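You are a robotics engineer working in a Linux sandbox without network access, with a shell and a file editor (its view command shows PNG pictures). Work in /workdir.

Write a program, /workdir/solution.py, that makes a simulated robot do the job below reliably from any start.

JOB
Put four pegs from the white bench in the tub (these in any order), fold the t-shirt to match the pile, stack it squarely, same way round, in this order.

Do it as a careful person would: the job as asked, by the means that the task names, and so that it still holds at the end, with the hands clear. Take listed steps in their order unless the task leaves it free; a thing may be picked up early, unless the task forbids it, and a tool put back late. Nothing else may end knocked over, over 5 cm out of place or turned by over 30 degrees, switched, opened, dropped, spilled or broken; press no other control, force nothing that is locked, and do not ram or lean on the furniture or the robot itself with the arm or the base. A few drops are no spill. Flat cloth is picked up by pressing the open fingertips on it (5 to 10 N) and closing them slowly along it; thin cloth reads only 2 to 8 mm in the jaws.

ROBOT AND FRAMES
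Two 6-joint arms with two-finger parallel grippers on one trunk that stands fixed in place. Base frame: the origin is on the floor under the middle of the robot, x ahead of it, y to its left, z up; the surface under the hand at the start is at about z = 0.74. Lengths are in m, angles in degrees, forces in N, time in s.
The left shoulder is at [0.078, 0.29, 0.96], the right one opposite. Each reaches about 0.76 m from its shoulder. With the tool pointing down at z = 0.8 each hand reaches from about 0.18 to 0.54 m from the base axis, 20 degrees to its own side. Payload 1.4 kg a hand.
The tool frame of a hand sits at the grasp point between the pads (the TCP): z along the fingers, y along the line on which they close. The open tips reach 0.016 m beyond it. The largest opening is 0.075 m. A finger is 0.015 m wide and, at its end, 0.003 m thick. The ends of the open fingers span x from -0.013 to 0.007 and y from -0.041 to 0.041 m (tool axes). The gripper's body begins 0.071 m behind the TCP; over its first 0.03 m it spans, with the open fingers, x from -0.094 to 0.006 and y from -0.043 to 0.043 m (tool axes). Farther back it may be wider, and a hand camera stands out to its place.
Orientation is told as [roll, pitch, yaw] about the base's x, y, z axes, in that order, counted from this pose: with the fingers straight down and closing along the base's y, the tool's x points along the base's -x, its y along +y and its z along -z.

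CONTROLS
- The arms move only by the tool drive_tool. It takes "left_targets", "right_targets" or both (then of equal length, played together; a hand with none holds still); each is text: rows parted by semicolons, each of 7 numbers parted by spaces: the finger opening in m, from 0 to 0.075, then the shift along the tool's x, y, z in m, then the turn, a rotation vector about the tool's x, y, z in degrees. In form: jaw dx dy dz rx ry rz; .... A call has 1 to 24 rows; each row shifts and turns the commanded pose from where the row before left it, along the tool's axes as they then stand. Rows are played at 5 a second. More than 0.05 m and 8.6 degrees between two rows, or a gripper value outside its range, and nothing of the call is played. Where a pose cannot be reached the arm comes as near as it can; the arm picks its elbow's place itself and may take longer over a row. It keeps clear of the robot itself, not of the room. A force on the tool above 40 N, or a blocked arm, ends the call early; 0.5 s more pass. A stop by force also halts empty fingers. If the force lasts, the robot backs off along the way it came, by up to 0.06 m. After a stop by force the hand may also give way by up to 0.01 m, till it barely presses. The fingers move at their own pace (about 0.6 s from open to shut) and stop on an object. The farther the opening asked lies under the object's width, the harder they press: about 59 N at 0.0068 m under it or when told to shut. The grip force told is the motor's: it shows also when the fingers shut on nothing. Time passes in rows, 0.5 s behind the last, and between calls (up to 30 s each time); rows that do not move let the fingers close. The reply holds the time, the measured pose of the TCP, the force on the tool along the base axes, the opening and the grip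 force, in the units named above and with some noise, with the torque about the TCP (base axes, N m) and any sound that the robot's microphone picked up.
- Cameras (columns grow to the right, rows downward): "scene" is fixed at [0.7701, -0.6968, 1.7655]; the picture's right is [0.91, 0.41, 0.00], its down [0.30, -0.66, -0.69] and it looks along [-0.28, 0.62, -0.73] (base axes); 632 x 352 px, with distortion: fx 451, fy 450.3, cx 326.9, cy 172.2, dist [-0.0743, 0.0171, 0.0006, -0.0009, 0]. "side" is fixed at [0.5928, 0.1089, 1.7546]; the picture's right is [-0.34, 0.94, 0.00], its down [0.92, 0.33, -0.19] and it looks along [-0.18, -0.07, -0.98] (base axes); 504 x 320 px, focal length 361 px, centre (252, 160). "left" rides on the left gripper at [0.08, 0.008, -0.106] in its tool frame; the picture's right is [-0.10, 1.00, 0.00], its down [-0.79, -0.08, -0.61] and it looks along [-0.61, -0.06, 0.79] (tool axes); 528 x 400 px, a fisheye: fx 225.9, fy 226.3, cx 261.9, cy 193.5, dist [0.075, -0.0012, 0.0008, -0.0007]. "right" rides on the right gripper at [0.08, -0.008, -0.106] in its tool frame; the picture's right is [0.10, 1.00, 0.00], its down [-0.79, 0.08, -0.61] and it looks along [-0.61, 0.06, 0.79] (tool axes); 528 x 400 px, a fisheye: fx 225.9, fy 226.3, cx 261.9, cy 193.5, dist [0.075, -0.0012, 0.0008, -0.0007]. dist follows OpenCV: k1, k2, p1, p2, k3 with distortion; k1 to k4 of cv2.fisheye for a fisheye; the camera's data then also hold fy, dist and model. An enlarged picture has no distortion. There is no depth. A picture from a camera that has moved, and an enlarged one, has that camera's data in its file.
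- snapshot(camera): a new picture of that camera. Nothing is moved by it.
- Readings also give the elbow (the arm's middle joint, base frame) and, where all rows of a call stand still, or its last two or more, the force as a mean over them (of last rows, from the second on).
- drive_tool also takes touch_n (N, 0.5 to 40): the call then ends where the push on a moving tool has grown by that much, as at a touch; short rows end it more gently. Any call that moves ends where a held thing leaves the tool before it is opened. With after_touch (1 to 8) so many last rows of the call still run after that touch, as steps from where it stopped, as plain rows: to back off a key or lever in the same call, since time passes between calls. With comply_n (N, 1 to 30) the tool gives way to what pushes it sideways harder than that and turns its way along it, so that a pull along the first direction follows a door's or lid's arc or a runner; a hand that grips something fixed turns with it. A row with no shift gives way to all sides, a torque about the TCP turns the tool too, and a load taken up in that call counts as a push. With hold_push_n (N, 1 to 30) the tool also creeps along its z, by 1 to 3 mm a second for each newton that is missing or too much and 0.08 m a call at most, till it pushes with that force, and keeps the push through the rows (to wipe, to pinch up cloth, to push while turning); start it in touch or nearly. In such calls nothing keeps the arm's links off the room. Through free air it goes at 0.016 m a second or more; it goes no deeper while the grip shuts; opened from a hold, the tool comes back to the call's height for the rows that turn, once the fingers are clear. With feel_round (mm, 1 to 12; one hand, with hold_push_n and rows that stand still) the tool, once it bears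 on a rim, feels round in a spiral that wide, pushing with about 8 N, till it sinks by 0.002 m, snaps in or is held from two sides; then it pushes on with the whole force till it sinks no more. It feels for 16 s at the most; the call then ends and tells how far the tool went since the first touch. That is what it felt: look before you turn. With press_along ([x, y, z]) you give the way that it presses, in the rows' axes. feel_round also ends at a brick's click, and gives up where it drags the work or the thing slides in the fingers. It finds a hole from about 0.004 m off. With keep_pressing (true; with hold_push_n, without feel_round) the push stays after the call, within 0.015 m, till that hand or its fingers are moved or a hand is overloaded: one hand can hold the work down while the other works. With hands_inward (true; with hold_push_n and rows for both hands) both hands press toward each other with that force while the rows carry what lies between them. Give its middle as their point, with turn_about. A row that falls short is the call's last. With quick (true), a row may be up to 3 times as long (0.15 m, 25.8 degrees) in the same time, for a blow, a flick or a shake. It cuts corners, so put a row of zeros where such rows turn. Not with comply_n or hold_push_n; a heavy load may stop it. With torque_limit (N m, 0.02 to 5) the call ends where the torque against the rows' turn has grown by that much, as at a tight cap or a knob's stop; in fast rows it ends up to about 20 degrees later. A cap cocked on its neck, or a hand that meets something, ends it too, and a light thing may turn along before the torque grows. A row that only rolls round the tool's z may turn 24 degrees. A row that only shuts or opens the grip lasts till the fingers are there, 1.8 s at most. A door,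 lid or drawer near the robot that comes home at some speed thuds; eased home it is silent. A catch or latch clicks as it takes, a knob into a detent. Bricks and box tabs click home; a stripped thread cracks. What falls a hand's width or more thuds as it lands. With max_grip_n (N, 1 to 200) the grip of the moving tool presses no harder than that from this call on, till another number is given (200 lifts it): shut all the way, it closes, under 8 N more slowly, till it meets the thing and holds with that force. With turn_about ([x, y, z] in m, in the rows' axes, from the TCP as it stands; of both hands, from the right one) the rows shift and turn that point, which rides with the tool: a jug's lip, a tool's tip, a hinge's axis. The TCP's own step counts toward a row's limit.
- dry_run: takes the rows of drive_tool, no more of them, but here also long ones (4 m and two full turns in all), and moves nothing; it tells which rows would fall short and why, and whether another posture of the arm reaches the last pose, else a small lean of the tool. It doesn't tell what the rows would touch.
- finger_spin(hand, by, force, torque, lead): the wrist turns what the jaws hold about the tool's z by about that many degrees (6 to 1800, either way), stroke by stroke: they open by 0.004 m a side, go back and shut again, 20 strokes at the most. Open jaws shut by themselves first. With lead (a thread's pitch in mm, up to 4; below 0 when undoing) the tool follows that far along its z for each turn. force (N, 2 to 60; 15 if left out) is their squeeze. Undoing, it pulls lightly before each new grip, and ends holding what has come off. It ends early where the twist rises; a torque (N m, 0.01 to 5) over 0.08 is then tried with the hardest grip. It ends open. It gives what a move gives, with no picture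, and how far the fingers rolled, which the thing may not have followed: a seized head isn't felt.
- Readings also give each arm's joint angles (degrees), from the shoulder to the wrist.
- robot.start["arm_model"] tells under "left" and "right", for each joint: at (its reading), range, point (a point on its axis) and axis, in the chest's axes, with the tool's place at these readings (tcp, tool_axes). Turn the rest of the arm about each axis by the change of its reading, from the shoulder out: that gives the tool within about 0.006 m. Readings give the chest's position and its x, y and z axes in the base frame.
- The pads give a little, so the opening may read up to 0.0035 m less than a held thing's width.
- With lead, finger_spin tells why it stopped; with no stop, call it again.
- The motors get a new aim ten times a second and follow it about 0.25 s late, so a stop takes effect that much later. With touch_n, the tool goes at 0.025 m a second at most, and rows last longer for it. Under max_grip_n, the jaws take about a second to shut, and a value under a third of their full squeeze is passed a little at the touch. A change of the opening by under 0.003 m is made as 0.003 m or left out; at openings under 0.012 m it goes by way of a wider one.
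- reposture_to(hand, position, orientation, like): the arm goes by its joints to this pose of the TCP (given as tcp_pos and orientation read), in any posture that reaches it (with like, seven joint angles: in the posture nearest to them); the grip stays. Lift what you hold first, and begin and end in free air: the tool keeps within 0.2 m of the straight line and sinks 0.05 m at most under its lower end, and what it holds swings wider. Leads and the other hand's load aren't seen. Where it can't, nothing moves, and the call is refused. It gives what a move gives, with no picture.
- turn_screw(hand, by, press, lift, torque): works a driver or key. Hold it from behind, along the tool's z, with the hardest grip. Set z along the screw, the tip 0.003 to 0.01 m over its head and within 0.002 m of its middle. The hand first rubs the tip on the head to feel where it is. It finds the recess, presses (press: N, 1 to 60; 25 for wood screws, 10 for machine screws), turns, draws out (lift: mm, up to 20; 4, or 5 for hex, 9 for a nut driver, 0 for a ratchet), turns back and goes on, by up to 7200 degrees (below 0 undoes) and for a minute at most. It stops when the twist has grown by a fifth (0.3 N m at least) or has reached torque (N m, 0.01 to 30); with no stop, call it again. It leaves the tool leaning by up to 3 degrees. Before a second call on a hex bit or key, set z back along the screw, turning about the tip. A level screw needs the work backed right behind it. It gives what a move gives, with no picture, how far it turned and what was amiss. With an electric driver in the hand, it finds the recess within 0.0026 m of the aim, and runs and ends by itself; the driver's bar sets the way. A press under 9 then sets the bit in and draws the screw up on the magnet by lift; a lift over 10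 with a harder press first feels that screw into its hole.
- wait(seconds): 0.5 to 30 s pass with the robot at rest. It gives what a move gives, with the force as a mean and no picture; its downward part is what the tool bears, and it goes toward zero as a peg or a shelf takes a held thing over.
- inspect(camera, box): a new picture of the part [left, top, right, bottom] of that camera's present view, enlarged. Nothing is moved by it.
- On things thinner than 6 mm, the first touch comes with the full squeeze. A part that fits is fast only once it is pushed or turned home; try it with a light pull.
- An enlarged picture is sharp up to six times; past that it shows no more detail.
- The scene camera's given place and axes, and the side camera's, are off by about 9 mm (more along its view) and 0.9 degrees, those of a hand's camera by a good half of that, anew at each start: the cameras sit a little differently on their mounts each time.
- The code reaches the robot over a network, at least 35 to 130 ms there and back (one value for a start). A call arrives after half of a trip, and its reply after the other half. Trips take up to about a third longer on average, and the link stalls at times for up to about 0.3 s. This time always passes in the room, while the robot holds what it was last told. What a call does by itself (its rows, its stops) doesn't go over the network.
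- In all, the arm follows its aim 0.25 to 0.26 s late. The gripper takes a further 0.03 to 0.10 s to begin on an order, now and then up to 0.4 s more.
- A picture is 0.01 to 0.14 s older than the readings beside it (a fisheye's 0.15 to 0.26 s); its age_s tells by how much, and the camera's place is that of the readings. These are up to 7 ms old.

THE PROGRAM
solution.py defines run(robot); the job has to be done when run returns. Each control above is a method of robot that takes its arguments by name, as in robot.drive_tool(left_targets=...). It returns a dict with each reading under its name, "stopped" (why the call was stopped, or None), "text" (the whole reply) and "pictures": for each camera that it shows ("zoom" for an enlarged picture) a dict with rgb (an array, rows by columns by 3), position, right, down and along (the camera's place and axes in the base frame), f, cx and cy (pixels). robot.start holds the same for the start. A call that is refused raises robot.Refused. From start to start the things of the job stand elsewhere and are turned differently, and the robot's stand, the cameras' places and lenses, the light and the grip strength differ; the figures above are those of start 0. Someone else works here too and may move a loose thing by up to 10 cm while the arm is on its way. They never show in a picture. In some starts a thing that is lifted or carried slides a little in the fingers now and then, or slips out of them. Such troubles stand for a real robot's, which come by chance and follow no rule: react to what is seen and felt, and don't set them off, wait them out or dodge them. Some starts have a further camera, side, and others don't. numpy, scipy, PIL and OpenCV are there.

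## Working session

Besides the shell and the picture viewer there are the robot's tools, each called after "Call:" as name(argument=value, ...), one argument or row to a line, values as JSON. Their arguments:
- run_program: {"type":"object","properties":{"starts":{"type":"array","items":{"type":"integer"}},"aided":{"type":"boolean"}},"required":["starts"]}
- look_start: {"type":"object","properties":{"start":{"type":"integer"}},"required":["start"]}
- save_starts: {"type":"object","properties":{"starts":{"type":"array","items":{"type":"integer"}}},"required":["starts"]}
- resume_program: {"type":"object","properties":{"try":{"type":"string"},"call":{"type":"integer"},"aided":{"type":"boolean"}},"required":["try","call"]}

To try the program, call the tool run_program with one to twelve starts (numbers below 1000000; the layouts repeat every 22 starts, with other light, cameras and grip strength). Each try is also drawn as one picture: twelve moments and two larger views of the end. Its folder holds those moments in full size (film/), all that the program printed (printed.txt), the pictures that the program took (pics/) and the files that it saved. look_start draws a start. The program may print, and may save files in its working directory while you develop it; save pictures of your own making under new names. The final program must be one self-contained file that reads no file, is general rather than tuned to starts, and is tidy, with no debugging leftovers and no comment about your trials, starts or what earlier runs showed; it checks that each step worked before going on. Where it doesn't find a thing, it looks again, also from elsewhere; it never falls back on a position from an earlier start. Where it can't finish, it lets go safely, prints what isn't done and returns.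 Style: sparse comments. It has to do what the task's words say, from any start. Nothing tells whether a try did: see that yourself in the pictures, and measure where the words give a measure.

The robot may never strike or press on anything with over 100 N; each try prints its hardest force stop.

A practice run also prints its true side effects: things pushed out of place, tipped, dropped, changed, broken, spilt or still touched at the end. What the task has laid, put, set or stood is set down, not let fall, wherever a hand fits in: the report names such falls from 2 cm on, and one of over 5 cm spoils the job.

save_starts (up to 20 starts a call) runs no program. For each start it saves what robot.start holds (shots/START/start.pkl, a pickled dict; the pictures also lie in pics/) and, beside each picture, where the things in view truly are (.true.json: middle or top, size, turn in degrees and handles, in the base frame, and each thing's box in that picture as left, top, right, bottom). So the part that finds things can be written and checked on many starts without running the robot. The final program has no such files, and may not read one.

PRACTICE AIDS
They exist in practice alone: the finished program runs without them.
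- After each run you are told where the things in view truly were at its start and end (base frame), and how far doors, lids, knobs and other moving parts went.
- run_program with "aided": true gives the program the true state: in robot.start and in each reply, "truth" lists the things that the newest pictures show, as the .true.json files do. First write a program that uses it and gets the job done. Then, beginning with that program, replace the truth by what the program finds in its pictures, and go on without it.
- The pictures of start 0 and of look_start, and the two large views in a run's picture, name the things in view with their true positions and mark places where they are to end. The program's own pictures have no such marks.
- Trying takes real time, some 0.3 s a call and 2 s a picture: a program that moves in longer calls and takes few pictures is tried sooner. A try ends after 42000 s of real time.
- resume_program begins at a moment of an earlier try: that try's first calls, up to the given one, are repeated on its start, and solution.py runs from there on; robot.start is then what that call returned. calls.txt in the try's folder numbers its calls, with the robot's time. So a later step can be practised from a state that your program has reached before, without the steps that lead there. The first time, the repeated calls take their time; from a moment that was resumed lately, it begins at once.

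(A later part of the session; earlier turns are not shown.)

```bash
cd /workdir; cat src/i_shirt.py src/j_stack.py; cat exp/e8.py exp/devlib.py
```

```text
# ---------------------------------------------------------------- spreading and folding

HANG = np.array([0.42, 1.23])
FLING = np.array([0.69, 1.21])
WIDEST = 0.54
FOLDING_LANE = 0.08
SLEEVE_GRIP = SLEEVE - INSET * way(77)
HEM_GRIP = HEM - INSET * way(135)


class Shirt:
    """Takes the shirt from loose, through one side and both sides folded in, to a packet."""

    def __init__(self, bench):
        self.bench, self.body = bench, bench.body
        self.stage, self.held, self.face_up = "loose", None, None
        self.dice = np.random.default_rng(0)

    def work(self):
        """One step, chosen by how the shirt lies after the last one."""
        shape, stage = Shape(self.bench.grid, self.bench.shirt), self.stage
        self.stage = "loose"
        try:
            if stage == "one side" and (found := self.one_side_in(shape)):
                self.fold_far_side(*found)
            elif stage == "strip" and (found := self.strip(shape)):
                self.fold_in_half(found)
            else:
                self.spread(shape)
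        except Miss:
            self.stage = stage
            raise

    def lane(self):
        """The y on which the shirt is laid out, between the pile and the tub."""
        return np.clip(self.bench.pile.world(corners_of(PILE_HALF))[:, 1].max() + 0.3, 0.02, 0.08)

    def print_shows(self):
        grid = Grid((0.2, -0.4), (0.85, 0.4), 0.005)
        white, ochre = (footprint(self.bench.sights, colour, grid, [BENCH + 0.008]) for colour in ("white", "ochre"))
        inner = self.bench.grid.sample(morph(self.bench.shirt, cv2.MORPH_ERODE, 5), grid.xy) > 0.5
        return ((white + ochre > 0.5) & inner).sum() * grid.step ** 2 > 0.0006

    def just_held(self, pair):
        return self.held is not None and norm(pair[:, None] - self.held).min(1).max() < 0.075

    def choices(self, shape):
        """Kinds of hold with their two corners, the most telling first."""
        match = max((matches(shape.outline, pattern, 6)[0] for pattern in (FLAT, ONE_SIDE_IN)), key=lambda m: m.score)
        log("match", match.score, match.frame.origin, match.frame.yaw, shape.area)  #DEV
        draw(match.frame.world(FLAT.points))  #DEV
        if match.score > 0.75:
            sleeves, hems = (match.frame.world([place, place * MIRROR]) for place in (SLEEVE, HEM))
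            for kind, places in [("side", pair) for pair in zip(sleeves, hems)] + [("hem", hems)]:
                pair = np.array([shape.corner_near(place) for place in places])
                if norm(pair - places).max() < 0.065:
                    yield kind, pair
        for flaw, pair in sorted(shape.hems(), key=lambda hem: hem[0]):
            if shape.area > 0.07 and not self.just_held(pair):
                yield "hem", pair
        for _, pair in sorted(shape.edges(), key=lambda edge: 0.25 * self.just_held(edge[1]) - self.dice.normal(edge[0], 0.02)):
            yield "any", pair

    def spread(self, shape):
        """Takes two corners, lets the shirt hang from them and lays it out."""
        for kind, pair in self.choices(shape):
            lane = FOLDING_LANE if kind == "side" else self.lane()
            pair = pair if kind == "side" or abs(swivel(pair)) < 90 else pair[::-1]
            pinches = [shape.pinch(corner) for corner in pair]
            points = np.array([pinch.point for pinch in pinches])
            if abs(swivel(points)) > 125 or (self.bench.edge.local(points)[:, 0] < 0.012).any():
                continue
            span, heights = min(norm(points[0] - points[1]), WIDEST), HANG[1] + np.zeros(2)
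            if kind == "side":
                span, heights = min(span, SLEEVE_GRIP[0] - HEM_GRIP[0]), heights + [0.06, -0.025]
            hold = Hold(self.body, pinches, [at(points, BENCH + 0.1),
                                             abreast((points.mean(0) + [HANG[0], lane]) / 2, 1.04, span, swivel(points) / 2),
                                             abreast([HANG[0], lane], heights, span)])
            log("choice", kind, points.tolist(), hold.plan and hold.cost)  #DEV
            if hold.plan:
                draw(points, kind, self.bench)  #DEV
                hold.pinch()
                self.held = None
                Move(self.body).take(hold.plan, 3, speed=0.25).take(hold.plan, 4, 5, speed=0.4).play()
                held("hang")  #DEV
                return self.lay_by_side(hold, span) if kind == "side" else self.lay_out(hold, self.stretch(hold, span), kind)
        raise Failure("no two corners of the shirt are within reach")

    def stretch(self, hold, span):
        """Parts the hands until they lag behind, which shows that the cloth is taut; tells that span."""
        while True:
            reached = norm(np.subtract(*hold.tips()))
            log("stretch", span, reached)  #DEV
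            if span - reached > 0.027 or span >= WIDEST or not hold.gripping():
                return reached - 0.35 * max(span - reached, 0)
            span += 0.06
            Move(self.body).take(hold.onward([abreast([HANG[0], self.lane()], HANG[1], span)]), 0).play()

    def lay_out(self, hold, span, kind):
        lane = self.lane()
        end = max(self.bench.near(lane + np.array([-0.2, 0.2])).max() + (0.05 if kind == "hem" else 0.025), 0.3 if kind == "hem" else 0.26)
        course = [abreast([x, lane], z, span) for x, z in (FLING, (0.55, 1.0), (end + 0.07, 0.82), (end, BENCH + 0.02))]
        plan = hold.onward(leaving(course))
        self.held = course[-1][:, :2]
        hold.release(Move(self.body).take(plan, 0, speed=0.5).take(plan, 1, 2, speed=0.45).take(plan, 3, speed=0.25), plan)

    def lay_by_side(self, hold, span):
        """Lays the shirt crosswise by a sleeve and a hem corner, and folds that side in without letting go."""
        crease = max(self.bench.near(FOLDING_LANE + np.array([-0.23, 0.23])).max(), 0.285)
        y = FOLDING_LANE + SLEEVE_GRIP[0] - np.array([0, span])
        flaps = np.array([SLEEVE_GRIP[1], HEM_GRIP[1]]) - PILE_HALF[1]
        steps = [([0.69, 0.69], [1.28, 1.195]), ([0.56, 0.57], [1.08, 1.0]),
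                 ([crease - 0.01, crease + 0.025], [0.94, 0.86]), ([crease - 0.042, crease - 0.008], [0.925, 0.845]),
                 (crease + 0.1 * flaps, BENCH + 0.012 + flaps), (crease + 0.55 * flaps, BENCH + 0.015 + 0.65 * flaps),
                 (crease + flaps - 0.008, BENCH + 0.03 + 0 * flaps)]
        plan = hold.onward(leaving([np.c_[x, y, z] for x, z in steps], (0.02, 0)))
        hold.release(Move(self.body).take(plan, 0, speed=0.47).take(plan, 1, 2, speed=0.28).take(plan, 3, speed=0.08)
                     .take(plan, 4, 6, speed=0.2), plan)
        self.stage = "one side"

    def one_side_in(self, shape):
        """The shirt's frame and its near crease at hem and collar, if it lies face down with one side neatly in."""
        match = matches(shape.outline, ONE_SIDE_IN, 4)[0]
        local = match.frame.local(shape.points)
        edge = local[(local[:, 1] > 0.05) & (abs(local[:, 0] + 0.01) < 0.19)]
        if match.score < 0.9 or abs(match.frame.yaw - 90) > 30 or len(edge) < 20:
            log("one side: no", match.score)  #DEV
            return None
        line = np.polyfit(*edge.T, 1)
        creases = np.polyval(line, [SLEEVE_GRIP[0], HEM_GRIP[0]])
        log("one side", match.score, match.frame.origin, match.frame.yaw, creases, abs(np.polyval(line, edge[:, 0]) - edge[:, 1]).max(), self.print_shows())  #DEV
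        if abs(creases - PILE_HALF[1]).max() > 0.025 or self.print_shows():
            return None
        return match.frame, creases

    def fold_far_side(self, frame, creases):
        grips = np.array([SLEEVE_GRIP, HEM_GRIP]) * MIRROR
        lines = creases - 2 * PILE_HALF[1]
        ends = np.c_[grips[:, 0], 2 * lines - grips[:, 1] - 0.035]
        first, last = at(frame.world(grips), BENCH + 0.005), at(frame.world(ends), BENCH + 0.035)
        pinches = [Pinch(point, frame.yaw - angle) for point, angle in zip(first[:, :2], (77, 135))]
        draw(frame.world(ONE_SIDE_IN.points))  #DEV
        self.fold(pinches, arc(first, last, 0.35 * norm(last - first)))
        self.stage = "strip"

    def fold(self, pinches, course, **manner):
        hold = Hold(self.body, pinches, leaving(course, 0.015 * unit((course[-1] - course[0])[:, :2])), **manner)
        draw([pinch.point for pinch in pinches], "fold", self.bench)  #DEV
        if not hold.plan:
            raise Failure("the hands cannot reach to fold")
        hold.pinch()
        hold.release(Move(self.body).take(hold.plan, 3, -3, speed=0.24), hold.plan)

    def strip(self, shape):
        box = squared(shape, 90)
        log("strip", box.frame.origin, box.frame.yaw, box.half, box.excess, box.fill)  #DEV
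        return box if (abs(box.half - [0.222, PILE_HALF[1]]) < [0.025, 0.014]).all() and box.excess < 0.025 else None

    def fold_in_half(self, strip):
        """Lays the hem end over onto the shoulders."""
        frame, (length, width) = strip.frame, strip.half
        grips = np.array([[0.028 - length, side * (width - 0.03)] for side in (-1, 1)])
        first = at(frame.world(grips * [1, (width - 0.02) / (width - 0.03)]), BENCH + 0.005)
        last = first + at(frame.axes[0] * (2 * length - 0.06), 0.035)
        pinches = [Pinch(frame.world(grip), frame.yaw + 90 * np.sign(grip[1])) for grip in grips]
        draw(frame.world(corners_of(strip.half)))  #DEV
        self.fold(pinches, arc(first, last, [0.12, 0.12]), firm=SQUARE, jaw=0.05)
        self.stage = "packet"

    def packet(self):
        """The folded shirt's rectangle, if it is as neat and as large as those of the pile."""
        box = squared(Shape(self.bench.grid, self.bench.shirt), 90)
        log("packet", box.frame.origin, box.frame.yaw, box.half, box.excess, box.fill)  #DEV
        return box if abs(box.half - PILE_HALF).max() < 0.02 and box.excess < 0.025 else None
# ---------------------------------------------------------------- stacking

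PACKET_THICKNESS = 0.025
# A pushed pile follows the fingers best when a point this far ahead of its middle runs straight ahead.
PUSH_PIVOT = 0.07


class Stack:
    """Draws the pile within reach of both hands, lays the packet on it, and pushes it back to its place."""

    def __init__(self, bench):
        self.bench, self.body = bench, bench.body
        self.home = None
        self.laid = False

    def berth(self, packet):
        home = self.home or self.bench.pile
        extent = abs(corners_of(PILE_HALF) @ self.bench.pile.axes).max(0)
        y = packet.frame.world(corners_of(packet.half))[:, 1].min() - 0.035 - extent[1]
        x = home.origin[0] + (y - home.origin[1]) * home.axes[1, 0] / home.axes[1, 1]
        return np.array([max(np.clip(x, 0.36, 0.43), self.bench.near(y) + extent[0]), y])

    def draw_pile(self, goal):
        """Slides the bare pile with the fingertips pressed on its middle."""
        pile = self.bench.pile
        self.home = self.home or pile
        self.body.room.boxes.pop("pile", None)
        steps = [(0, 0.07), (0, 0.012), (0, -0.016), (0.5, -0.016), (1, -0.016), (1, 0.07)]
        shift = goal - pile.origin + 0.01 * unit(goal - pile.origin)
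        plan = self.body.plan({"right": [Station(at(pile.origin + share * shift, PILE_TOP + up), 0, LEVEL, STIFF)
                                         for share, up in steps]}, OPEN)
        if not plan:
            raise Failure("the pile cannot be reached")
        draw([pile.origin, goal], "draw", self.bench)  #DEV
        Move(self.body).begin(plan, OPEN).take(plan, 1, speed=0.2).take(plan, 2, speed=0.045).take(plan, 3, 4, speed=0.15) \
            .pause(1).take(plan, 5, speed=0.2).park().play()

    def carrying(self, packet):
        """The hold on the packet's shoulders that turns it face up on the way to the pile."""
        frame, pile = packet.frame, self.bench.pile
        grip = packet.half - [0.027, 0.025]
        pinches = [Pinch(frame.world(grip * [1, side]), frame.yaw + 45 * side) for side in (-1, 1)]
        span, turned = 2 * grip[1] + 0.008, wrap(frame.yaw - 180)
        course = [abreast(frame.world([grip[0] - back, 0]), BENCH + up, span, turned) for back, up in ((0.01, 0.08), (0.09, 0.19))]
        course.append(abreast((frame.origin + pile.world([-0.1, 0])) / 2, PILE_TOP + 0.27, span, (turned + pile.yaw) / 2))
        course += [abreast(pile.world([grip[0] - back, 0]), PILE_TOP + up, span, pile.yaw)
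                   for back, up in ((0.22, 0.255), (0.215, 0.215), (0.145, 0.145), (0.065, 0.075), (0, 0.022))]
        return Hold(self.body, pinches, leaving(course, 0.012 * pile.axes[0]), jaw=0.06)

    def lay_packet(self, packet):
        hold = self.carrying(packet)
        if not hold.plan:
            raise Failure("the hands cannot carry the folded shirt to the pile")
        draw(packet.frame.world(corners_of(packet.half)), "carry", self.bench)  #DEV
        hold.pinch()
        Move(self.body).take(hold.plan, 3, 6, speed=0.22).play()
        held("carry")  #DEV
        if not hold.gripping():
            raise Failure("the folded shirt slipped out")
        self.laid, self.bench.pile_top = True, PILE_TOP + PACKET_THICKNESS
        hold.release(Move(self.body).take(hold.plan, 7, -3, speed=0.16), hold.plan)

    def is_home(self, tolerance):
        corners = corners_of(PILE_HALF)
        return not self.home or abs(self.home.local(self.bench.pile.world(corners)) - corners).max() < tolerance

    def pushing(self, side):
        """A plan for pushing on one side of the pile with both fingertips, along a curve that ends at its place."""
        pile, home = (Frame(frame.origin, frame.yaw + 90 * side) for frame in (self.bench.pile, self.home))
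        first, spin = pile.world([PUSH_PIVOT, 0]), wrap(home.yaw - pile.yaw)
        short = 0.03 if norm(home.origin - pile.origin) > 0.12 else 0
        shift = home.world([PUSH_PIVOT - short, 0]) - first
        aside = wrap(heading(shift) - pile.yaw - spin / 2)
        drift, most = np.clip(aside, -8, 8), min(45, 150 * norm(shift))
        share = np.linspace(0, 1, 3 + int(norm(shift) / 0.06))
        yaws = pile.yaw + spin * share + np.clip((aside - drift) * np.pi / 2, -most, most) * np.sin(np.pi * share)
        track = np.vstack([[0, 0], np.cumsum(way((yaws[1:] + yaws[:-1]) / 2 + drift), 0)])
        track = first + track * (shift @ home.axes[0]) / (track[-1] @ home.axes[0])
        steps = [(0, 0.04, 0.11), (0, 0.035, 0.012)] + [(k, 0.004, 0.012) for k in range(len(track))] + [(-1, 0.035, 0.02), (-1, 0.045, 0.11)]
        return self.body.plan({"right": [
            Station(at(track[k] - way(yaws[k]) * (PUSH_PIVOT + PILE_HALF[side % 2] + off), BENCH + up), yaws[k],
                    SUPPLE if up > 0.1 else (0.6, 0.08, 0.6), STIFF, 32 * way(yaws[k])) for k, off, up in steps]}, OPEN)

    def push_home(self):
        pile = self.bench.pile
        self.body.room.boxes.pop("pile", None)
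        for side in np.argsort(-way(90 * np.arange(4)) @ pile.local(self.home.origin))[:2]:
            plan = self.pushing(side)
            log("push", side, plan and plan.cost, self.home.local(pile.origin), pile.yaw - self.home.yaw)  #DEV
            if priced(plan, 0, 60):
                draw(self.home.world(corners_of(PILE_HALF)))  #DEV
                draw([tip_of(pose)[:2] for pose in plan.poses["right"]], "push", self.bench)  #DEV
                return Move(self.body).begin(plan, OPEN).take(plan, 1, speed=0.17).take(plan, 2, speed=0.05) \
                    .take(plan, 3, -3, speed=0.1).pause(1).take(plan, -2, -1, speed=0.2).park().play()
        raise Failure("the pile cannot be pushed back to its place")
def let_go(b):
    high=[h for h in HANDS if b.tip(h)[2]>.82 and b.jaw[h]==0 and b.width(h)>CLOTH_READS]
    if high:
        p=b.plan({h:[Station([x,.03+SIGN[h]*.12,z],b.arm[h].bearing([x,0])) for x,z in((.6,1.15),(.4,.77))] for h in HANDS},.03)
        Move(b).begin(p).take(p,1,speed=.35).attempt()
    m=Move(b);low=[h for h in HANDS if b.tip(h)[2]<.86]
    if low: m.grip(low,.04).pause(2).follow({h:[(m.last(h)[0]+UP*.08-at(way(b.arm[h].bearing(b.tip(h))),0)*.015,m.last(h)[1])] for h in low},.2).attempt(max_grip_n=200)
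def run(robot):
    robot=Spy(robot); b=Body(robot); B=Bench(b); P=Pegs(B); S=Shirt(B); K=Stack(B); _S['eyes']=B.eyes
    V.update(variant(robot)); log('variant',V)
    if 'BOT' in globals() and not BOT.pegs: B.survey();B.find_edge()
    else: B.get_bearings()
    if not B.pile: B.search()
    pickle.dump((_S['model'],B.eyes.errors,[b.arm[h].bias for h in HANDS],B.edge.origin,B.edge.yaw,B.pile.origin,B.pile.yaw),open('state.pkl','wb'))
    for k in range(9):
        try:
            if B.find_pegs(): P.store_one()
            elif P.tub_in_the_way(): P.mind_heap();P.set_tub_aside()
            else: break
        except Failure as e:
            log('FAIL',e); let_go(b)
        B.survey()
    pushes=0
    for k in range(STEPS):
        if time.time()-_T0>LIMIT: break
        try:
            if K.laid:
                if K.is_home(.01) or pushes>2: break
                pushes+=1;K.push_home()
            elif S.stage=='packet':
                pk=S.packet() or squared(Shape(B.grid,B.shirt),90)
                if norm(B.pile.origin-K.berth(pk))>.04: K.draw_pile(K.berth(pk))
                else: K.lay_packet(pk)
            else: S.work()
        except Failure as e:
            log('FAIL',e); let_go(b)
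        except Exception:
            log('FAIL',traceback.format_exc()); let_go(b); break
        B.survey()
    draw(B.pile.world(corners_of(PILE_HALF)),'end',B)
    log('END',k,S.stage,K.laid,BOT.score() if 'BOT' in globals() else '')
V={};STEPS=10;LIMIT=5000
def variant(robot): return {}
import time, traceback, pickle
np.set_printoptions(precision=3,suppress=True,linewidth=200)
_T0=time.time(); _S={'t':0,'n':0,'truth':None,'lines':[]}
def _f(x):
    if isinstance(x,(float,np.floating)): return round(float(x),4)
    if isinstance(x,(list,tuple)): return [_f(y) for y in x]
    return x
def log(*a):
    with open('log.txt','a') as f: print('[%d %.0fs %.0f]'%(_S['n'],_S['t'],time.time()-_T0),*map(_f,a),file=f)
class Spy:
    def __init__(s,r):
        s.r=r; s.start=dict(r.start); s.Refused=r.Refused; _S['truth']=r.start.get('truth'); _S['robot']=s
        _S['model']=s.start.get('arm_model')
    def __getattr__(s,k):
        def f(**kw):
            _S['n']+=1
            o=getattr(s.r,k)(**kw)
            _S['t']=o.get('time_s',_S['t'])
            if 'truth' in o and any(t['name']=='teal t-shirt' for t in o['truth']): _S['truth']=o['truth']
            for l in o['text'].split('\n'):
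                if k in('drive_tool','wait','reposture_to') and not l.startswith(('left_','right_','chest','time_s')) and l and 'allow a turn' not in l and 'stops so far' not in l: log('  >',l[:150])
            return o
        return f
_REC=[]
def keep(name,now):
    if len(_REC)<20 and 'BOT' not in globals():
        _REC.append((name,{k:v for k,v in now.items() if k not in('pictures','truth')},now['pictures'][name]))
        if len(_REC)==20: pickle.dump((dict(_REC[0][1],arm_model=_S['model']),_REC),open('rec.pkl','wb'))
def shirt():
    t=[t for t in _S['truth'] or [] if t['name']=='teal t-shirt']; return t[0] if t else None
def _dump(label,sights,**more):
    V=[dict({k:v for k,v in s.__dict__.items() if k not in('masks','colour')},clear=np.packbits(s.masks['clear']>0)) for s in sights]
    with open('steps.pkl','ab') as f: pickle.dump(dict(label=label,n=_S['n'],t=_S['t'],sights=V,lines=_S['lines'],truth=shirt(),**more),f)
    _S['lines']=[]
def draw(points,label=None,bench=None):
    _S['lines'].append(np.array(points))
    if label:
        _dump(label,bench.sights,pile=bench.pile and(bench.pile.origin,bench.pile.yaw),outline=None if bench.shirt is None else bench.grid.outline(bench.shirt).points)
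        t=shirt()
        if t: log('truth',{k:v for k,v in t.items() if k not in('name','centre','corners','box')})
def held(tag):
    if 'BOT' in globals(): log(tag,[BOT.held(h) for h in HANDS])
    if tag!='pinch': _dump(tag,[_S['eyes'].look(c) for c in (['scene'] if tag=='hang' else ['scene','right'])])
```

```bash
cd /workdir; cat src/a_kin.py src/b_cam.py src/c_body.py
```

```text
import contextlib
import itertools
from collections import namedtuple

import cv2
import numpy as np
from scipy import ndimage, optimize
from scipy.spatial import cKDTree
from scipy.spatial.transform import Rotation

HANDS = ("left", "right")
SIGN = {"left": 1.0, "right": -1.0}
OTHER = {"left": "right", "right": "left"}
UP = np.array([0.0, 0.0, 1.0])
DOWNWARD = np.diag([-1.0, 1.0, -1.0])
BENCH = 0.74
OPEN = 0.075
TIP = 0.016
JOINTS = [0, 1, 3, 4, 5, 6]
STRAIGHT = 12.0
HAND_BALLS = np.array([[-0.044, 0, -0.166, 0.04], [-0.044, 0, -0.105, 0.05],
                       [0.035, 0, -0.118, 0.012], [0.087, 0, -0.116, 0.018]])
FINGER_BALLS = np.array([[-0.072, 0.018, -0.068, 0.025], [-0.018, 0.018, -0.062, 0.025],
                         [-0.012, 0.01, -0.028, 0.016], [-0.003, 0.002, 0.003, 0.011]])


class Failure(Exception):
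    """A step could not be done."""


# ---------------------------------------------------------------- geometry

def unit(v):
    v = np.asarray(v, float)
    return v / (np.linalg.norm(v, axis=-1, keepdims=True) + 1e-12)


def norm(v):
    return np.linalg.norm(v, axis=-1)


def wrap(angle, period=360.0):
    return (angle + period / 2) % period - period / 2


def heading(v):
    v = np.asarray(v, float)
    return np.degrees(np.arctan2(v[..., 1], v[..., 0]))


def way(angle):
    return np.stack([np.cos(np.radians(angle)), np.sin(np.radians(angle))], -1)


def at(xy, z):
    xy = np.asarray(xy, float)
    return np.stack(np.broadcast_arrays(xy[..., 0], xy[..., 1], z), -1)


def turn(vector):
    vector = np.array(vector, float)
    return Rotation.from_rotvec(vector.reshape(-1, 3), degrees=True).as_matrix().reshape(vector.shape + (3,))


def turn_of(matrix):
    return Rotation.from_matrix(matrix).as_rotvec(degrees=True)


def apply(matrix, vector):
    return (matrix @ vector[..., None])[..., 0]


def facing(yaw, lean=0.0, toward=None):
    """Tool axes: fingers down, turned by yaw, then with the tips leant toward a heading."""
    yaw, lean, toward = np.broadcast_arrays(yaw, lean, yaw if toward is None else toward)
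    return turn(at(way(toward - 90), 0) * lean[..., None]) @ turn(UP * yaw[..., None]) @ DOWNWARD


class Frame:
    """A place and a heading on the bench; its own axes run ahead and to the left."""

    def __init__(self, origin, yaw):
        self.origin, self.yaw = np.array(origin[:2], float), float(wrap(yaw))
        self.axes = way([self.yaw, self.yaw + 90])

    def world(self, points):
        return np.asarray(points, float) @ self.axes + self.origin

    def local(self, points):
        return (np.asarray(points, float)[..., :2] - self.origin) @ self.axes.T


class Arm:
    """Kinematics of one arm, from the robot's arm model; all of it works on stacks of poses."""

    def __init__(self, hand, model, chest):
        self.hand = hand
        self.q0 = np.array(model["at"], float)[JOINTS]
        self.range = np.array(model["range"], float)[JOINTS]
        self.point = np.array(model["point"], float)[JOINTS] + chest
        self.axis = unit(np.array(model["axis"], float)[JOINTS])
        self.tcp0 = np.array(model["tcp"], float) + chest
        self.axes0 = Rotation.from_matrix(np.array(model["tool_axes"], float).T).as_matrix()
        p, a = self.point, self.axis
        along = np.linalg.lstsq(np.c_[a[4], -a[5]], p[5] - p[4], rcond=None)[0][0]
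        wrist = p[4] = p[4] + along * a[4]
        self.base = p[0][:2]
        self.offset = self.axes0.T @ (self.tcp0 - wrist)
        self.shoulder = np.array([norm(p[1][:2] - self.base), p[1][2]])
        self.links = [norm(p[2] - p[1]), norm(p[3] - p[2]), norm(wrist - p[3])]
        across = np.cross(UP, at(unit(wrist[:2] - self.base), 0))
        self.sense = np.sign([a[0][2], 1, 1, 1, a[4] @ np.cross(wrist - p[3], across), a[5] @ self.axes0[:, 2]])
        upper, fore, _ = self.links
        self.longest = np.sqrt(upper ** 2 + fore ** 2 + 2 * upper * fore * np.cos(np.radians(STRAIGHT)))
        self.zero = self.bias = np.zeros(6)
        self.zero = self.q0 - self.solve(self.tcp0, self.axes0)[0]
        knee = p[2] + 0.06 * np.cross(unit(p[3] - p[2]), across)
        self.flesh = {1: np.c_[np.linspace(p[1], p[2], 5)[1:], [0.045, 0.045, 0.045, 0.055]],
                      2: np.c_[np.linspace(knee, p[3], 6), [0.048, 0.042, 0.04, 0.04, 0.045, 0.048]],
                      3: np.c_[[wrist + 0.068 * a[4] * self.sense[4]], [0.044]]}

    def chain(self, q):
        """The rotation and shift that each joint's link has made since the start."""
        rot, shift = np.eye(3), np.zeros(3)
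        steps = turn(self.axis * (np.asarray(q) + self.bias - self.q0)[..., None])
        for point, step in zip(self.point, np.moveaxis(steps, -3, 0)):
            rot, shift = rot @ step, apply(rot, point - step @ point) + shift
            yield rot, shift

    def forward(self, q):
        rot, shift = list(self.chain(q))[-1]
        return rot @ self.tcp0 + shift, rot @ self.axes0

    def balls(self, q, jaw=OPEN):
        """Balls (x, y, z, radius) that cover the arm; the last four are the fingers' ends."""
        links = list(self.chain(q))
        finger = FINGER_BALLS + [0, jaw / 2, 0, 0]
        hand = np.vstack([HAND_BALLS, np.stack([finger, finger * [1, -1, 1, 1]], 1).reshape(-1, 4)])
        parts = {**self.flesh, 5: np.c_[self.tcp0 + hand[:, :3] @ self.axes0.T, hand[:, 3]]}
        centres = np.concatenate([part[:, :3] @ np.swapaxes(links[i][0], -1, -2) + links[i][1][..., None, :]
                                  for i, part in parts.items()], -2)
        radii = np.concatenate([part[:, 3:] for part in parts.values()])
        return np.concatenate([centres, radii + 0 * centres[..., :1]], -1)

    def solve(self, pos, axes):
        """Joint readings for a pose, and the room (degrees) that each joint has left."""
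        wrist = pos - axes @ self.offset
        flat = wrist[..., :2] - self.base
        radius = norm(flat) + 1e-9
        c, s = flat[..., 0] / radius, flat[..., 1] / radius
        x, z = ((c * v[..., 0] + s * v[..., 1], c * v[..., 1] - s * v[..., 0], v[..., 2])
                for v in (axes[..., 0], axes[..., 2]))
        pitch, side = np.arctan2(z[0], -z[2]), np.arcsin(np.clip(z[1], -1, 1))
        cp, sp = np.sin(pitch), np.cos(pitch)
        roll = np.arctan2(x[0] * z[1] * cp + x[1] * (z[2] * sp - z[0] * cp) - x[2] * z[1] * sp,
                          x[0] * sp + x[2] * cp)
        upper, fore, last = self.links
        r, h = radius - last * cp - self.shoulder[0], wrist[..., 2] + last * sp - self.shoulder[1]
        cos_bend = (r * r + h * h - upper ** 2 - fore ** 2) / (2 * upper * fore)
        bend = np.arccos(np.clip(cos_bend, -1, 1))
        first = -np.arctan2(h, r) - np.arctan2(fore * np.sin(bend), upper + fore * np.cos(bend))
        raw = np.degrees(np.stack([np.arctan2(s, c), first, bend, np.pi / 2 - pitch - first - bend, side, roll], -1))
        middle = self.range.mean(1)
        q = middle + wrap(self.zero + self.sense * raw - self.bias - middle)
        room = np.minimum(q - self.range[:, 0], self.range[:, 1] - q)
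        room[..., 2] = np.minimum(2 + 500 * (self.longest - np.hypot(r, h)), self.range[2, 1] - q[..., 2])
        return q, room

    def bearing(self, xy):
        return heading(np.asarray(xy)[..., :2] - self.base)
# ---------------------------------------------------------------- cameras

class View:
    """One picture with its lens and its (correctable) pose."""

    def __init__(self, picture, name):
        self.name = name
        self.rgb = np.ascontiguousarray(picture["rgb"], np.uint8)
        self.pos = np.array(picture["position"], float)
        axes = np.array([picture["right"], picture["down"], picture["along"]], float).T
        self.axes = Rotation.from_matrix(axes).as_matrix()
        self.focal = np.array([picture["f"], picture.get("fy", picture["f"])], float)
        self.centre = np.array([picture["cx"], picture["cy"]], float) - 0.5
        self.model = picture.get("model")
        self.dist = np.array(picture.get("dist", np.zeros(5)), float)
        self.size = np.array(self.rgb.shape[1::-1])

    def _bend(self, xy):
        k, r2 = self.dist, (xy ** 2).sum(-1, keepdims=True)
        x, y = xy[..., :1], xy[..., 1:]
        shear = np.concatenate([2 * k[2] * x * y + k[3] * (r2 + 2 * x * x),
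                                k[2] * (r2 + 2 * y * y) + 2 * k[3] * x * y], -1)
        return xy * (1 + r2 * (k[0] + r2 * (k[1] + r2 * k[4]))) + shear

    def _spread(self, angle):
        k, a2 = self.dist, angle ** 2
        return angle * (1 + a2 * (k[0] + a2 * (k[1] + a2 * (k[2] + a2 * k[3]))))

    def project(self, points):
        c = (np.asarray(points, float) - self.pos) @ self.axes
        if self.model == "fisheye":
            r = norm(c[..., :2])[..., None] + 1e-12
            angle = np.arctan2(r, c[..., 2:])
            xy, seen = c[..., :2] / r * self._spread(angle), angle < 1.05
        else:
            xy = c[..., :2] / np.maximum(c[..., 2:], 1e-6)
            seen = norm(xy)[..., None] < 1.6
            xy = self._bend(np.clip(xy, -2, 2))
        return np.where(seen, xy * self.focal + self.centre, -1e4)

    def local_rays(self, pixels):
        goal = (np.asarray(pixels, float) - self.centre) / self.focal
        if self.model == "fisheye":
            r = norm(goal)[..., None] + 1e-12
            table = np.linspace(0, 1.5, 300)
            angle = np.interp(r, self._spread(table), table)
            return np.concatenate([goal / r * np.sin(angle), np.cos(angle)], -1)
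        xy = goal.copy()
        for _ in range(10):
            xy += goal - self._bend(xy)
        return unit(np.concatenate([xy, np.ones_like(xy[..., :1])], -1))

    def ground(self, pixels, z=BENCH):
        rays = self.local_rays(pixels) @ self.axes.T
        return (self.pos + rays * ((z - self.pos[2]) / np.minimum(rays[..., 2], -1e-3))[..., None])[..., :2]

    def inside(self, pixels, border=0):
        return ((pixels >= border) & (pixels <= self.size - 1 - border)).all(-1)
# ---------------------------------------------------------------- motion

# How firmly a hand's yaw, lean and sideways tilt are held to the wish, per degree.
LOOSE = (0.004, 0.008, 0.008)
LEVEL = (0.03, 0.02, 0.6)
SQUARE = (0.1, 0.02, 0.3)
SUPPLE = (0.04, 0.025, 0.025)
STIFF = (0.2, 0.1, 0.1)
RIGID = (0.6, 0.6, 0.6)
PARK = np.array([26.0, -32, 66, 83, 70, 83])
TRUNK_HALF = np.array([0.125, 0.38])
TRUNK_TOP = 0.897

# A place for the fingertips, with the yaw and slant wished there and the tie to the station before.
Station = namedtuple("Station", "tip yaw firm tie slant", defaults=(LOOSE, SUPPLE, (0, 0)))
Plan = namedtuple("Plan", "cost poses")


def tool_axes(angles):
    yaw, lean, tilt = np.moveaxis(np.asarray(angles, float), -1, 0)
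    return turn(UP * yaw[..., None]) @ turn(np.stack([tilt, -lean, 0 * yaw], -1)) @ DOWNWARD


def tip_of(pose):
    return pose[0] + TIP * pose[1][:, 2]


def yaw_of(pose):
    return heading(pose[1][:, 1]) - 90


def apart(a, b):
    """For each ball of a, its gap to the nearest ball of b."""
    p, q = a[..., :3], np.swapaxes(b[..., :3], -1, -2)
    squares = (p * p).sum(-1)[..., None] + (q * q).sum(-2)[..., None, :] - 2 * p @ q
    return (np.sqrt(np.maximum(squares, 0)) - b[..., None, :, 3]).min(-1) - a[..., 3]


class Room:
    """What the arms have to keep clear of: the bench, the wall on the left, and upright boxes."""

    def __init__(self):
        self.wall = 0.47
        self.boxes = {"trunk": (Frame((0, 0), 0), TRUNK_HALF + 0.024, 0.825, TRUNK_TOP + 0.008),
                      "post": (Frame((0, 0), 0), (0.04, 0.04), 0.9, 2.0)}

    def clearance(self, balls, caution):
        x, y, z, radius = np.moveaxis(balls, -1, 0)
        pressed_in = np.maximum(BENCH - (z - radius)[..., -2:].min(-1, keepdims=True), 0)
        gap = np.minimum(z + pressed_in - BENCH, self.wall - y)
        for frame, half, low, high in self.boxes.values():
            (c, s), dx, dy = frame.axes[0], x - frame.origin[0], y - frame.origin[1]
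            off = np.array([abs(c * dx + s * dy) - half[0], abs(c * dy - s * dx) - half[1],
                            np.maximum(low - z, z - high)])
            gap = np.minimum(gap, np.sqrt((np.maximum(off, 0) ** 2).sum(0)) + np.minimum(off.max(0), 0) - caution)
        return gap - radius


class Body:
    """The two arms: where they truly are, and how they can get to other places."""

    def __init__(self, robot):
        self.robot = robot
        self.now = robot.start
        self.room = Room()
        chest = np.array(self.now["chest position"], float)
        self.arm, self.model = ({h: Arm(h, self.now["arm_model"][h], chest) for h in HANDS} for _ in range(2))
        self.order = {h: self.reading(h) for h in HANDS}
        self.jaw = {h: OPEN for h in HANDS}
        self.unsure, self.caution = set(), 0.0

    def reading(self, hand):
        angles = self.now[hand + "_orientation"]
        return (np.array(self.now[hand + "_tcp_pos"], float),
                Rotation.from_euler("xyz", angles, degrees=True).as_matrix() @ DOWNWARD)

    def joints(self, hand):
        return self.model[hand].solve(*self.reading(hand))[0]

    def aim(self, hand):
        return self.model[hand].solve(*self.order[hand])[0]

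    def pose(self, hand):
        return self.arm[hand].forward(self.joints(hand))

    def tip(self, hand):
        return tip_of(self.pose(hand))

    def width(self, hand):
        return self.now[hand + "_gripper_width"]

    def force(self, hand):
        return np.array(self.now[hand + "_contact_force"], float)

    def gaps(self, joints, jaws):
        """For each arm named, the room that its balls leave to the other arm and to the things around."""
        balls = {h: self.arm[h].balls(joints[h] if h in joints else PARK, jaws[h]) for h in HANDS}
        return {h: (apart(balls[h], balls[OTHER[h]]), self.room.clearance(balls[h], self.caution)) for h in joints}

    def slack(self, hands, tips, angles, jaw):
        """How far these poses are from every limit; one unit is a degree or 2 mm."""
        axes = tool_axes(angles)
        solved = {h: self.arm[h].solve(tips[:, i] - TIP * axes[..., i, :, 2], axes[..., i, :, :])
                  for i, h in enumerate(hands)}
        parts = [room - 3 for _, room in solved.values()]
        for other, around in self.gaps({h: q for h, (q, _) in solved.items()}, dict.fromkeys(HANDS, jaw)).values():
            parts += [(other[..., :-4] - 0.016 - self.caution) * 500, (around[..., :-4] - 0.005) * 500]
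        return np.concatenate(parts, -1)

    def first_guesses(self, hand, stations, flips):
        """Wished and trial angles of one hand, for each way round that it may be turned."""
        arm, tips = self.arm[hand], np.array([s.tip for s in stations])
        out, leans = arm.bearing(tips), np.arange(5.0, 110, 5)[:, None]
        for flip in flips:
            yaw = np.array([s.yaw for s in stations], float)
            off = wrap((yaw - out).mean() + flip)
            yaw += off - (yaw - out).mean()
            if abs(off) < 125 or len(flips) == 1:
                start = out + np.clip(yaw - out, -100, 100)
                trial = np.dstack([start + 0 * leans, leans[..., None] * way(out - start)])
                axes = tool_axes(trial)
                room = arm.solve(tips - TIP * axes[..., 2], axes)[1].min(-1)
                slants = [Frame((0, 0), angle).local(s.slant) for angle, s in zip(yaw, stations)]
                yield np.c_[yaw, slants], trial[np.minimum(room, 3).argmax(0), np.arange(len(yaw))]

    def plan(self, paths, jaw=0.05, flips=(0, 180)):
        """Poses through the stations of each hand, the other being parked; None if there are none."""
        hands = list(paths)
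        tips, firm, tie = (np.stack([[s[k] for s in paths[h]] for h in hands], 1).astype(float) for k in (0, 2, 3))
        if max(norm(tips[:, i, :2] - self.arm[h].base).max() for i, h in enumerate(hands)) > 0.76:
            return None
        guesses = list(itertools.product(*(self.first_guesses(h, paths[h], flips) for h in hands)))
        count, size = len(tips), 3 * len(hands)
        wish, x = np.array(guesses).transpose(2, 0, 3, 1, 4).reshape(2, -1, count * size)
        steps = tie.reshape(-1, 1)[size:] * (np.eye(count * size)[size:] - np.eye(count * size)[:-size])
        spring = np.diag(firm.ravel() ** 2) + steps.T @ steps
        nudges = np.vstack([np.zeros(size), 0.1 * np.eye(size)]).reshape(-1, 1, 1, len(hands), 3)
        best, lowest = None, np.full(len(x), np.inf)
        for stride in np.geomspace(22, 1.5, 20):
            slack = self.slack(hands, tips, x.reshape(-1, count, len(hands), 3) + nudges, jaw)
            strain = 0.6 * np.log1p(np.exp(np.clip(2 - slack, -12, 12))) + 0.6 * np.maximum(-10 - slack, 0)
            pull = (x - wish) @ spring
            cost = (pull * (x - wish)).sum(1) + (strain[0] ** 2).sum((1, 2))
            for k in np.flatnonzero(slack[0].min((1, 2)) > -0.5):
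                if best is None or cost[k] < best[0]:
                    best = cost[k], x[k].copy()
            slope = (strain[1:] - strain[0]).transpose(1, 2, 0, 3) / 0.1
            matrix = np.tile(spring + 2e-4 * np.eye(count * size), (len(x), 1, 1))
            for k in range(count):
                part = slice(k * size, (k + 1) * size)
                matrix[:, part, part] += slope[:, k] @ np.swapaxes(slope[:, k], 1, 2)
            step = np.linalg.solve(matrix, (pull + apply(slope, strain[0]).reshape(len(x), -1))[..., None])[..., 0]
            x = x - step * np.minimum(1, stride / (abs(step).max(1, keepdims=True) + 1e-9))
            lowest = np.minimum(lowest, cost)
            going = (abs(step).max(1) > 0.7) & ((stride > 10) | (lowest < 3 * (best[0] if best else 100) + 5))
            x, wish, lowest = x[going], wish[going], lowest[going]
            if not len(x):
                break
        if best is None:
            return None
        axes = tool_axes(best[1].reshape(count, -1, 3))
        return Plan(best[0], {h: list(zip(tips[:, i] - TIP * axes[:, i, :, 2], axes[:, i]))
                              for i, h in enumerate(hands)})

    def drive(self, rows, **options):
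        """One call with rows of (position, axes, jaw) for each hand; tells whether all of them ran."""
        for hand, path in rows.items():
            pos, axes, jaws = (np.array(column) for column in zip(*path))
            text = []
            for *order, jaw in zip(*self.model[hand].forward(self.arm[hand].solve(pos, axes)[0]), jaws):
                last_pos, last_axes = self.order[hand]
                shift, spin = last_axes.T @ (order[0] - last_pos), turn_of(last_axes.T @ order[1])
                if norm(shift) > 0.0499 or norm(spin) > 8.55:
                    options["quick"] = True
                self.order[hand], self.jaw[hand] = order, jaw
                text.append(" ".join("%.5f" % v for v in (jaw, *shift, *spin)))
            options[hand + "_targets"] = "; ".join(text)
        self.now = self.robot.drive_tool(**options)
        short = "out of reach" in self.now["text"]
        if short:
            self.unsure |= set(rows)
            self.caution = min(self.caution + 0.004 * ("would meet" in self.now["text"]), 0.012)
        if self.now["stopped"] or short and any(self.strayed(h) for h in rows):
            self.order.update({h: self.reading(h) for h in rows})
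            return False
        return True

    def strayed(self, hand):
        (pos, axes), (true_pos, true_axes) = self.order[hand], self.reading(hand)
        return norm(pos - true_pos) > 0.025 or norm(turn_of(axes.T @ true_axes)) > 7

    def park(self):
        """Takes both hands up and back, where they hide nothing and see the whole bench."""
        for _ in range(3):
            with contextlib.suppress(Failure):
                if Move(self).park().attempt():
                    break
        else:
            self.unsure = set(HANDS)
        for hand in sorted(self.unsure):
            pos, axes = self.model[hand].forward(PARK)
            angles = Rotation.from_matrix(axes @ DOWNWARD).as_euler("xyz", degrees=True)
            self.now = self.robot.reposture_to(hand=hand, position=pos.tolist(), orientation=angles.tolist(),
                                               like=np.insert(PARK, 2, 0).tolist())
            self.order[hand] = self.reading(hand) if self.now["stopped"] else (pos, axes)
            self.unsure.remove(hand)


class Move:
    """Collects the rows of a movement of one hand or both, and plays them."""

    def __init__(self, body):
        self.body = body
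        self.rows = {h: [(*body.arm[h].forward(body.aim(h)), body.jaw[h])] for h in HANDS}
        self.moving = set()

    def last(self, hand):
        return self.rows[hand][-1]

    def add(self, rows):
        self.moving |= set(rows)
        count = max(map(len, rows.values()), default=0)
        for hand in HANDS:
            self.rows[hand] += rows.get(hand, [self.last(hand)] * count)
        return self

    def follow(self, paths, speed=0.25, jaw=None):
        """Straight lines through the poses of each hand, kept in step between the hands."""
        pos, axes = ({h: np.array([p[k] for p in [self.last(h), *path]]) for h, path in paths.items()} for k in (0, 1))
        spins = {h: turn_of(np.swapaxes(a[:-1], 1, 2) @ a[1:]) for h, a in axes.items()}
        effort = np.max([np.maximum(norm(np.diff(pos[h], axis=0)) * 5 / speed, norm(spins[h]) / min(8 + 40 * speed, 24))
                         for h in paths], 0)
        done = np.r_[0, np.cumsum(effort + 1e-9)]
        marks = np.interp(np.linspace(0, done[-1], max(int(done[-1] + 0.97), 1) + 1)[1:], done, np.arange(len(done)))
        legs = np.minimum(marks.astype(int), len(effort) - 1)
        return self.add({h: [(pos[h][k] + share * (pos[h][k + 1] - pos[h][k]), axes[h][k] @ turn(share * spins[h][k]),
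                              self.last(h)[2] if jaw is None else jaw) for k, share in zip(legs, marks - legs)]
                         for h in paths})

    def take(self, plan, first, last=None, speed=0.25, jaw=None):
        """Follows a plan from one of its stations to another."""
        last = first if last is None else last
        return self.follow({h: p[first:last + 1 or None] for h, p in plan.poses.items()}, speed, jaw)

    def grip(self, hands, jaw, rows=1):
        """Works the fingers over so many rows; the slight jiggle keeps these rows short."""
        shares = np.linspace(0, 1, rows + 1)[1:]
        return self.add({h: [(pos + UP * 2e-4 * (k % 2 - 0.5), axes, was + (jaw - was) * share)
                             for k, share in enumerate(shares)] for h in hands for pos, axes, was in [self.last(h)]})

    def pause(self, rows):
        return self.add({h: [self.last(h)] * rows for h in self.moving})

    def swing(self, goals, jaws=()):
        """Takes the hands by their joints to these joint angles, bending round what is in the way."""
        body, share = self.body, np.linspace(0, 1, 15)[:, None]
        first = {h: body.arm[h].solve(*self.last(h)[:2])[0] for h in HANDS}
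        jaws = {h: jaws[h] if h in jaws else self.last(h)[2] for h in HANDS}
        goals = {h: q for h, q in goals.items() if abs(q - first[h]).max() > 0.3 or jaws[h] != self.last(h)[2]}
        if not goals:
            return self
        dice, best = np.random.default_rng(0), (-np.inf, None)
        for sizes in ([0], np.linspace(4, 20, 24), np.linspace(15, 45, 48)):
            ways = dict(first)
            for h, goal in goals.items():
                bulge = dice.normal([-0.2, -0.5, 0, -0.2, 0, 0], [0.6, 0.4, 0.6, 0.6, 0.4, 0.4], (len(sizes), 1, 6))
                lead = dice.uniform(-0.4, 0.4, (len(sizes), 1, 1)) * (len(sizes) > 1)
                ways[h] = first[h] + (goal - first[h]) * np.clip(share + lead * np.sin(np.pi * share), 0, 1)
                ways[h] = ways[h] + bulge * np.reshape(sizes, (-1, 1, 1)) * np.sin(np.pi * share)
                ways[h] = np.clip(ways[h], body.arm[h].range[:, 0] + [1, 1, 8, 1, 1, 1], body.arm[h].range[:, 1] - 1)
            gaps = body.gaps(ways, jaws)
            gaps = np.concatenate([gap for h in goals for gap in gaps[h]], -1)
            need = np.minimum(np.minimum(gaps[:, :1] + 0.1 * share, gaps[:, -1:] + 0.1 * (1 - share)), 0.03)
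            spare = np.minimum((gaps - need).min((1, 2)) + 0.012, 0)
            if spare.max() > best[0]:
                best = spare.max(), {h: ways[h][spare.argmax()] for h in goals}
            if best[0] >= 0:
                break
        if best[0] < -0.02:
            raise Failure("there is no clear way for the arm")
        effort = 1e-9
        for h, q in best[1].items():
            pos, axes = body.arm[h].forward(q)
            spins = turn_of(np.swapaxes(axes[:-1], 1, 2) @ axes[1:])
            effort = np.maximum(effort, np.max([norm(np.diff(pos, axis=0)) / 0.12, norm(spins) / 22,
                                                abs(np.diff(q, axis=0)).max(1) / 20], 0))
        done = np.r_[0, np.cumsum(effort)]
        pace = np.r_[0.6, np.ones(max(int(np.ceil(done[-1] - 1.5)), 0)), 0.65, 0.25]
        marks = np.cumsum(pace) * done[-1] / pace.sum()
        return self.add({h: [(*pose, jaws[h]) for pose in zip(*body.arm[h].forward(
            np.array([np.interp(marks, done, column) for column in q.T]).T))] for h, q in best[1].items()})

    def begin(self, plan, jaw=None, station=0):
        """Swings to a station of a plan, and parks the hand that has no part in it."""
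        return self.swing({h: self.body.arm[h].solve(*plan.poses[h][station])[0] if h in plan.poses else PARK
                           for h in HANDS}, {h: jaw for h in plan.poses if jaw is not None})

    def park(self):
        return self.swing(dict.fromkeys(HANDS, PARK), {h: 0.015 for h in HANDS if self.last(h)[2]}).pause(1)

    def attempt(self, **options):
        count = len(self.rows["left"]) - 1
        return not count or all(self.body.drive({h: [self.rows[h][k] for k in part] for h in self.moving}, **options)
                                for part in np.array_split(np.arange(1, count + 1), -(-count // 24)))

    def play(self, **options):
        if not self.attempt(**options):
            raise Failure("a movement was stopped (%s)" % (self.body.now["stopped"] or "out of reach"))
```

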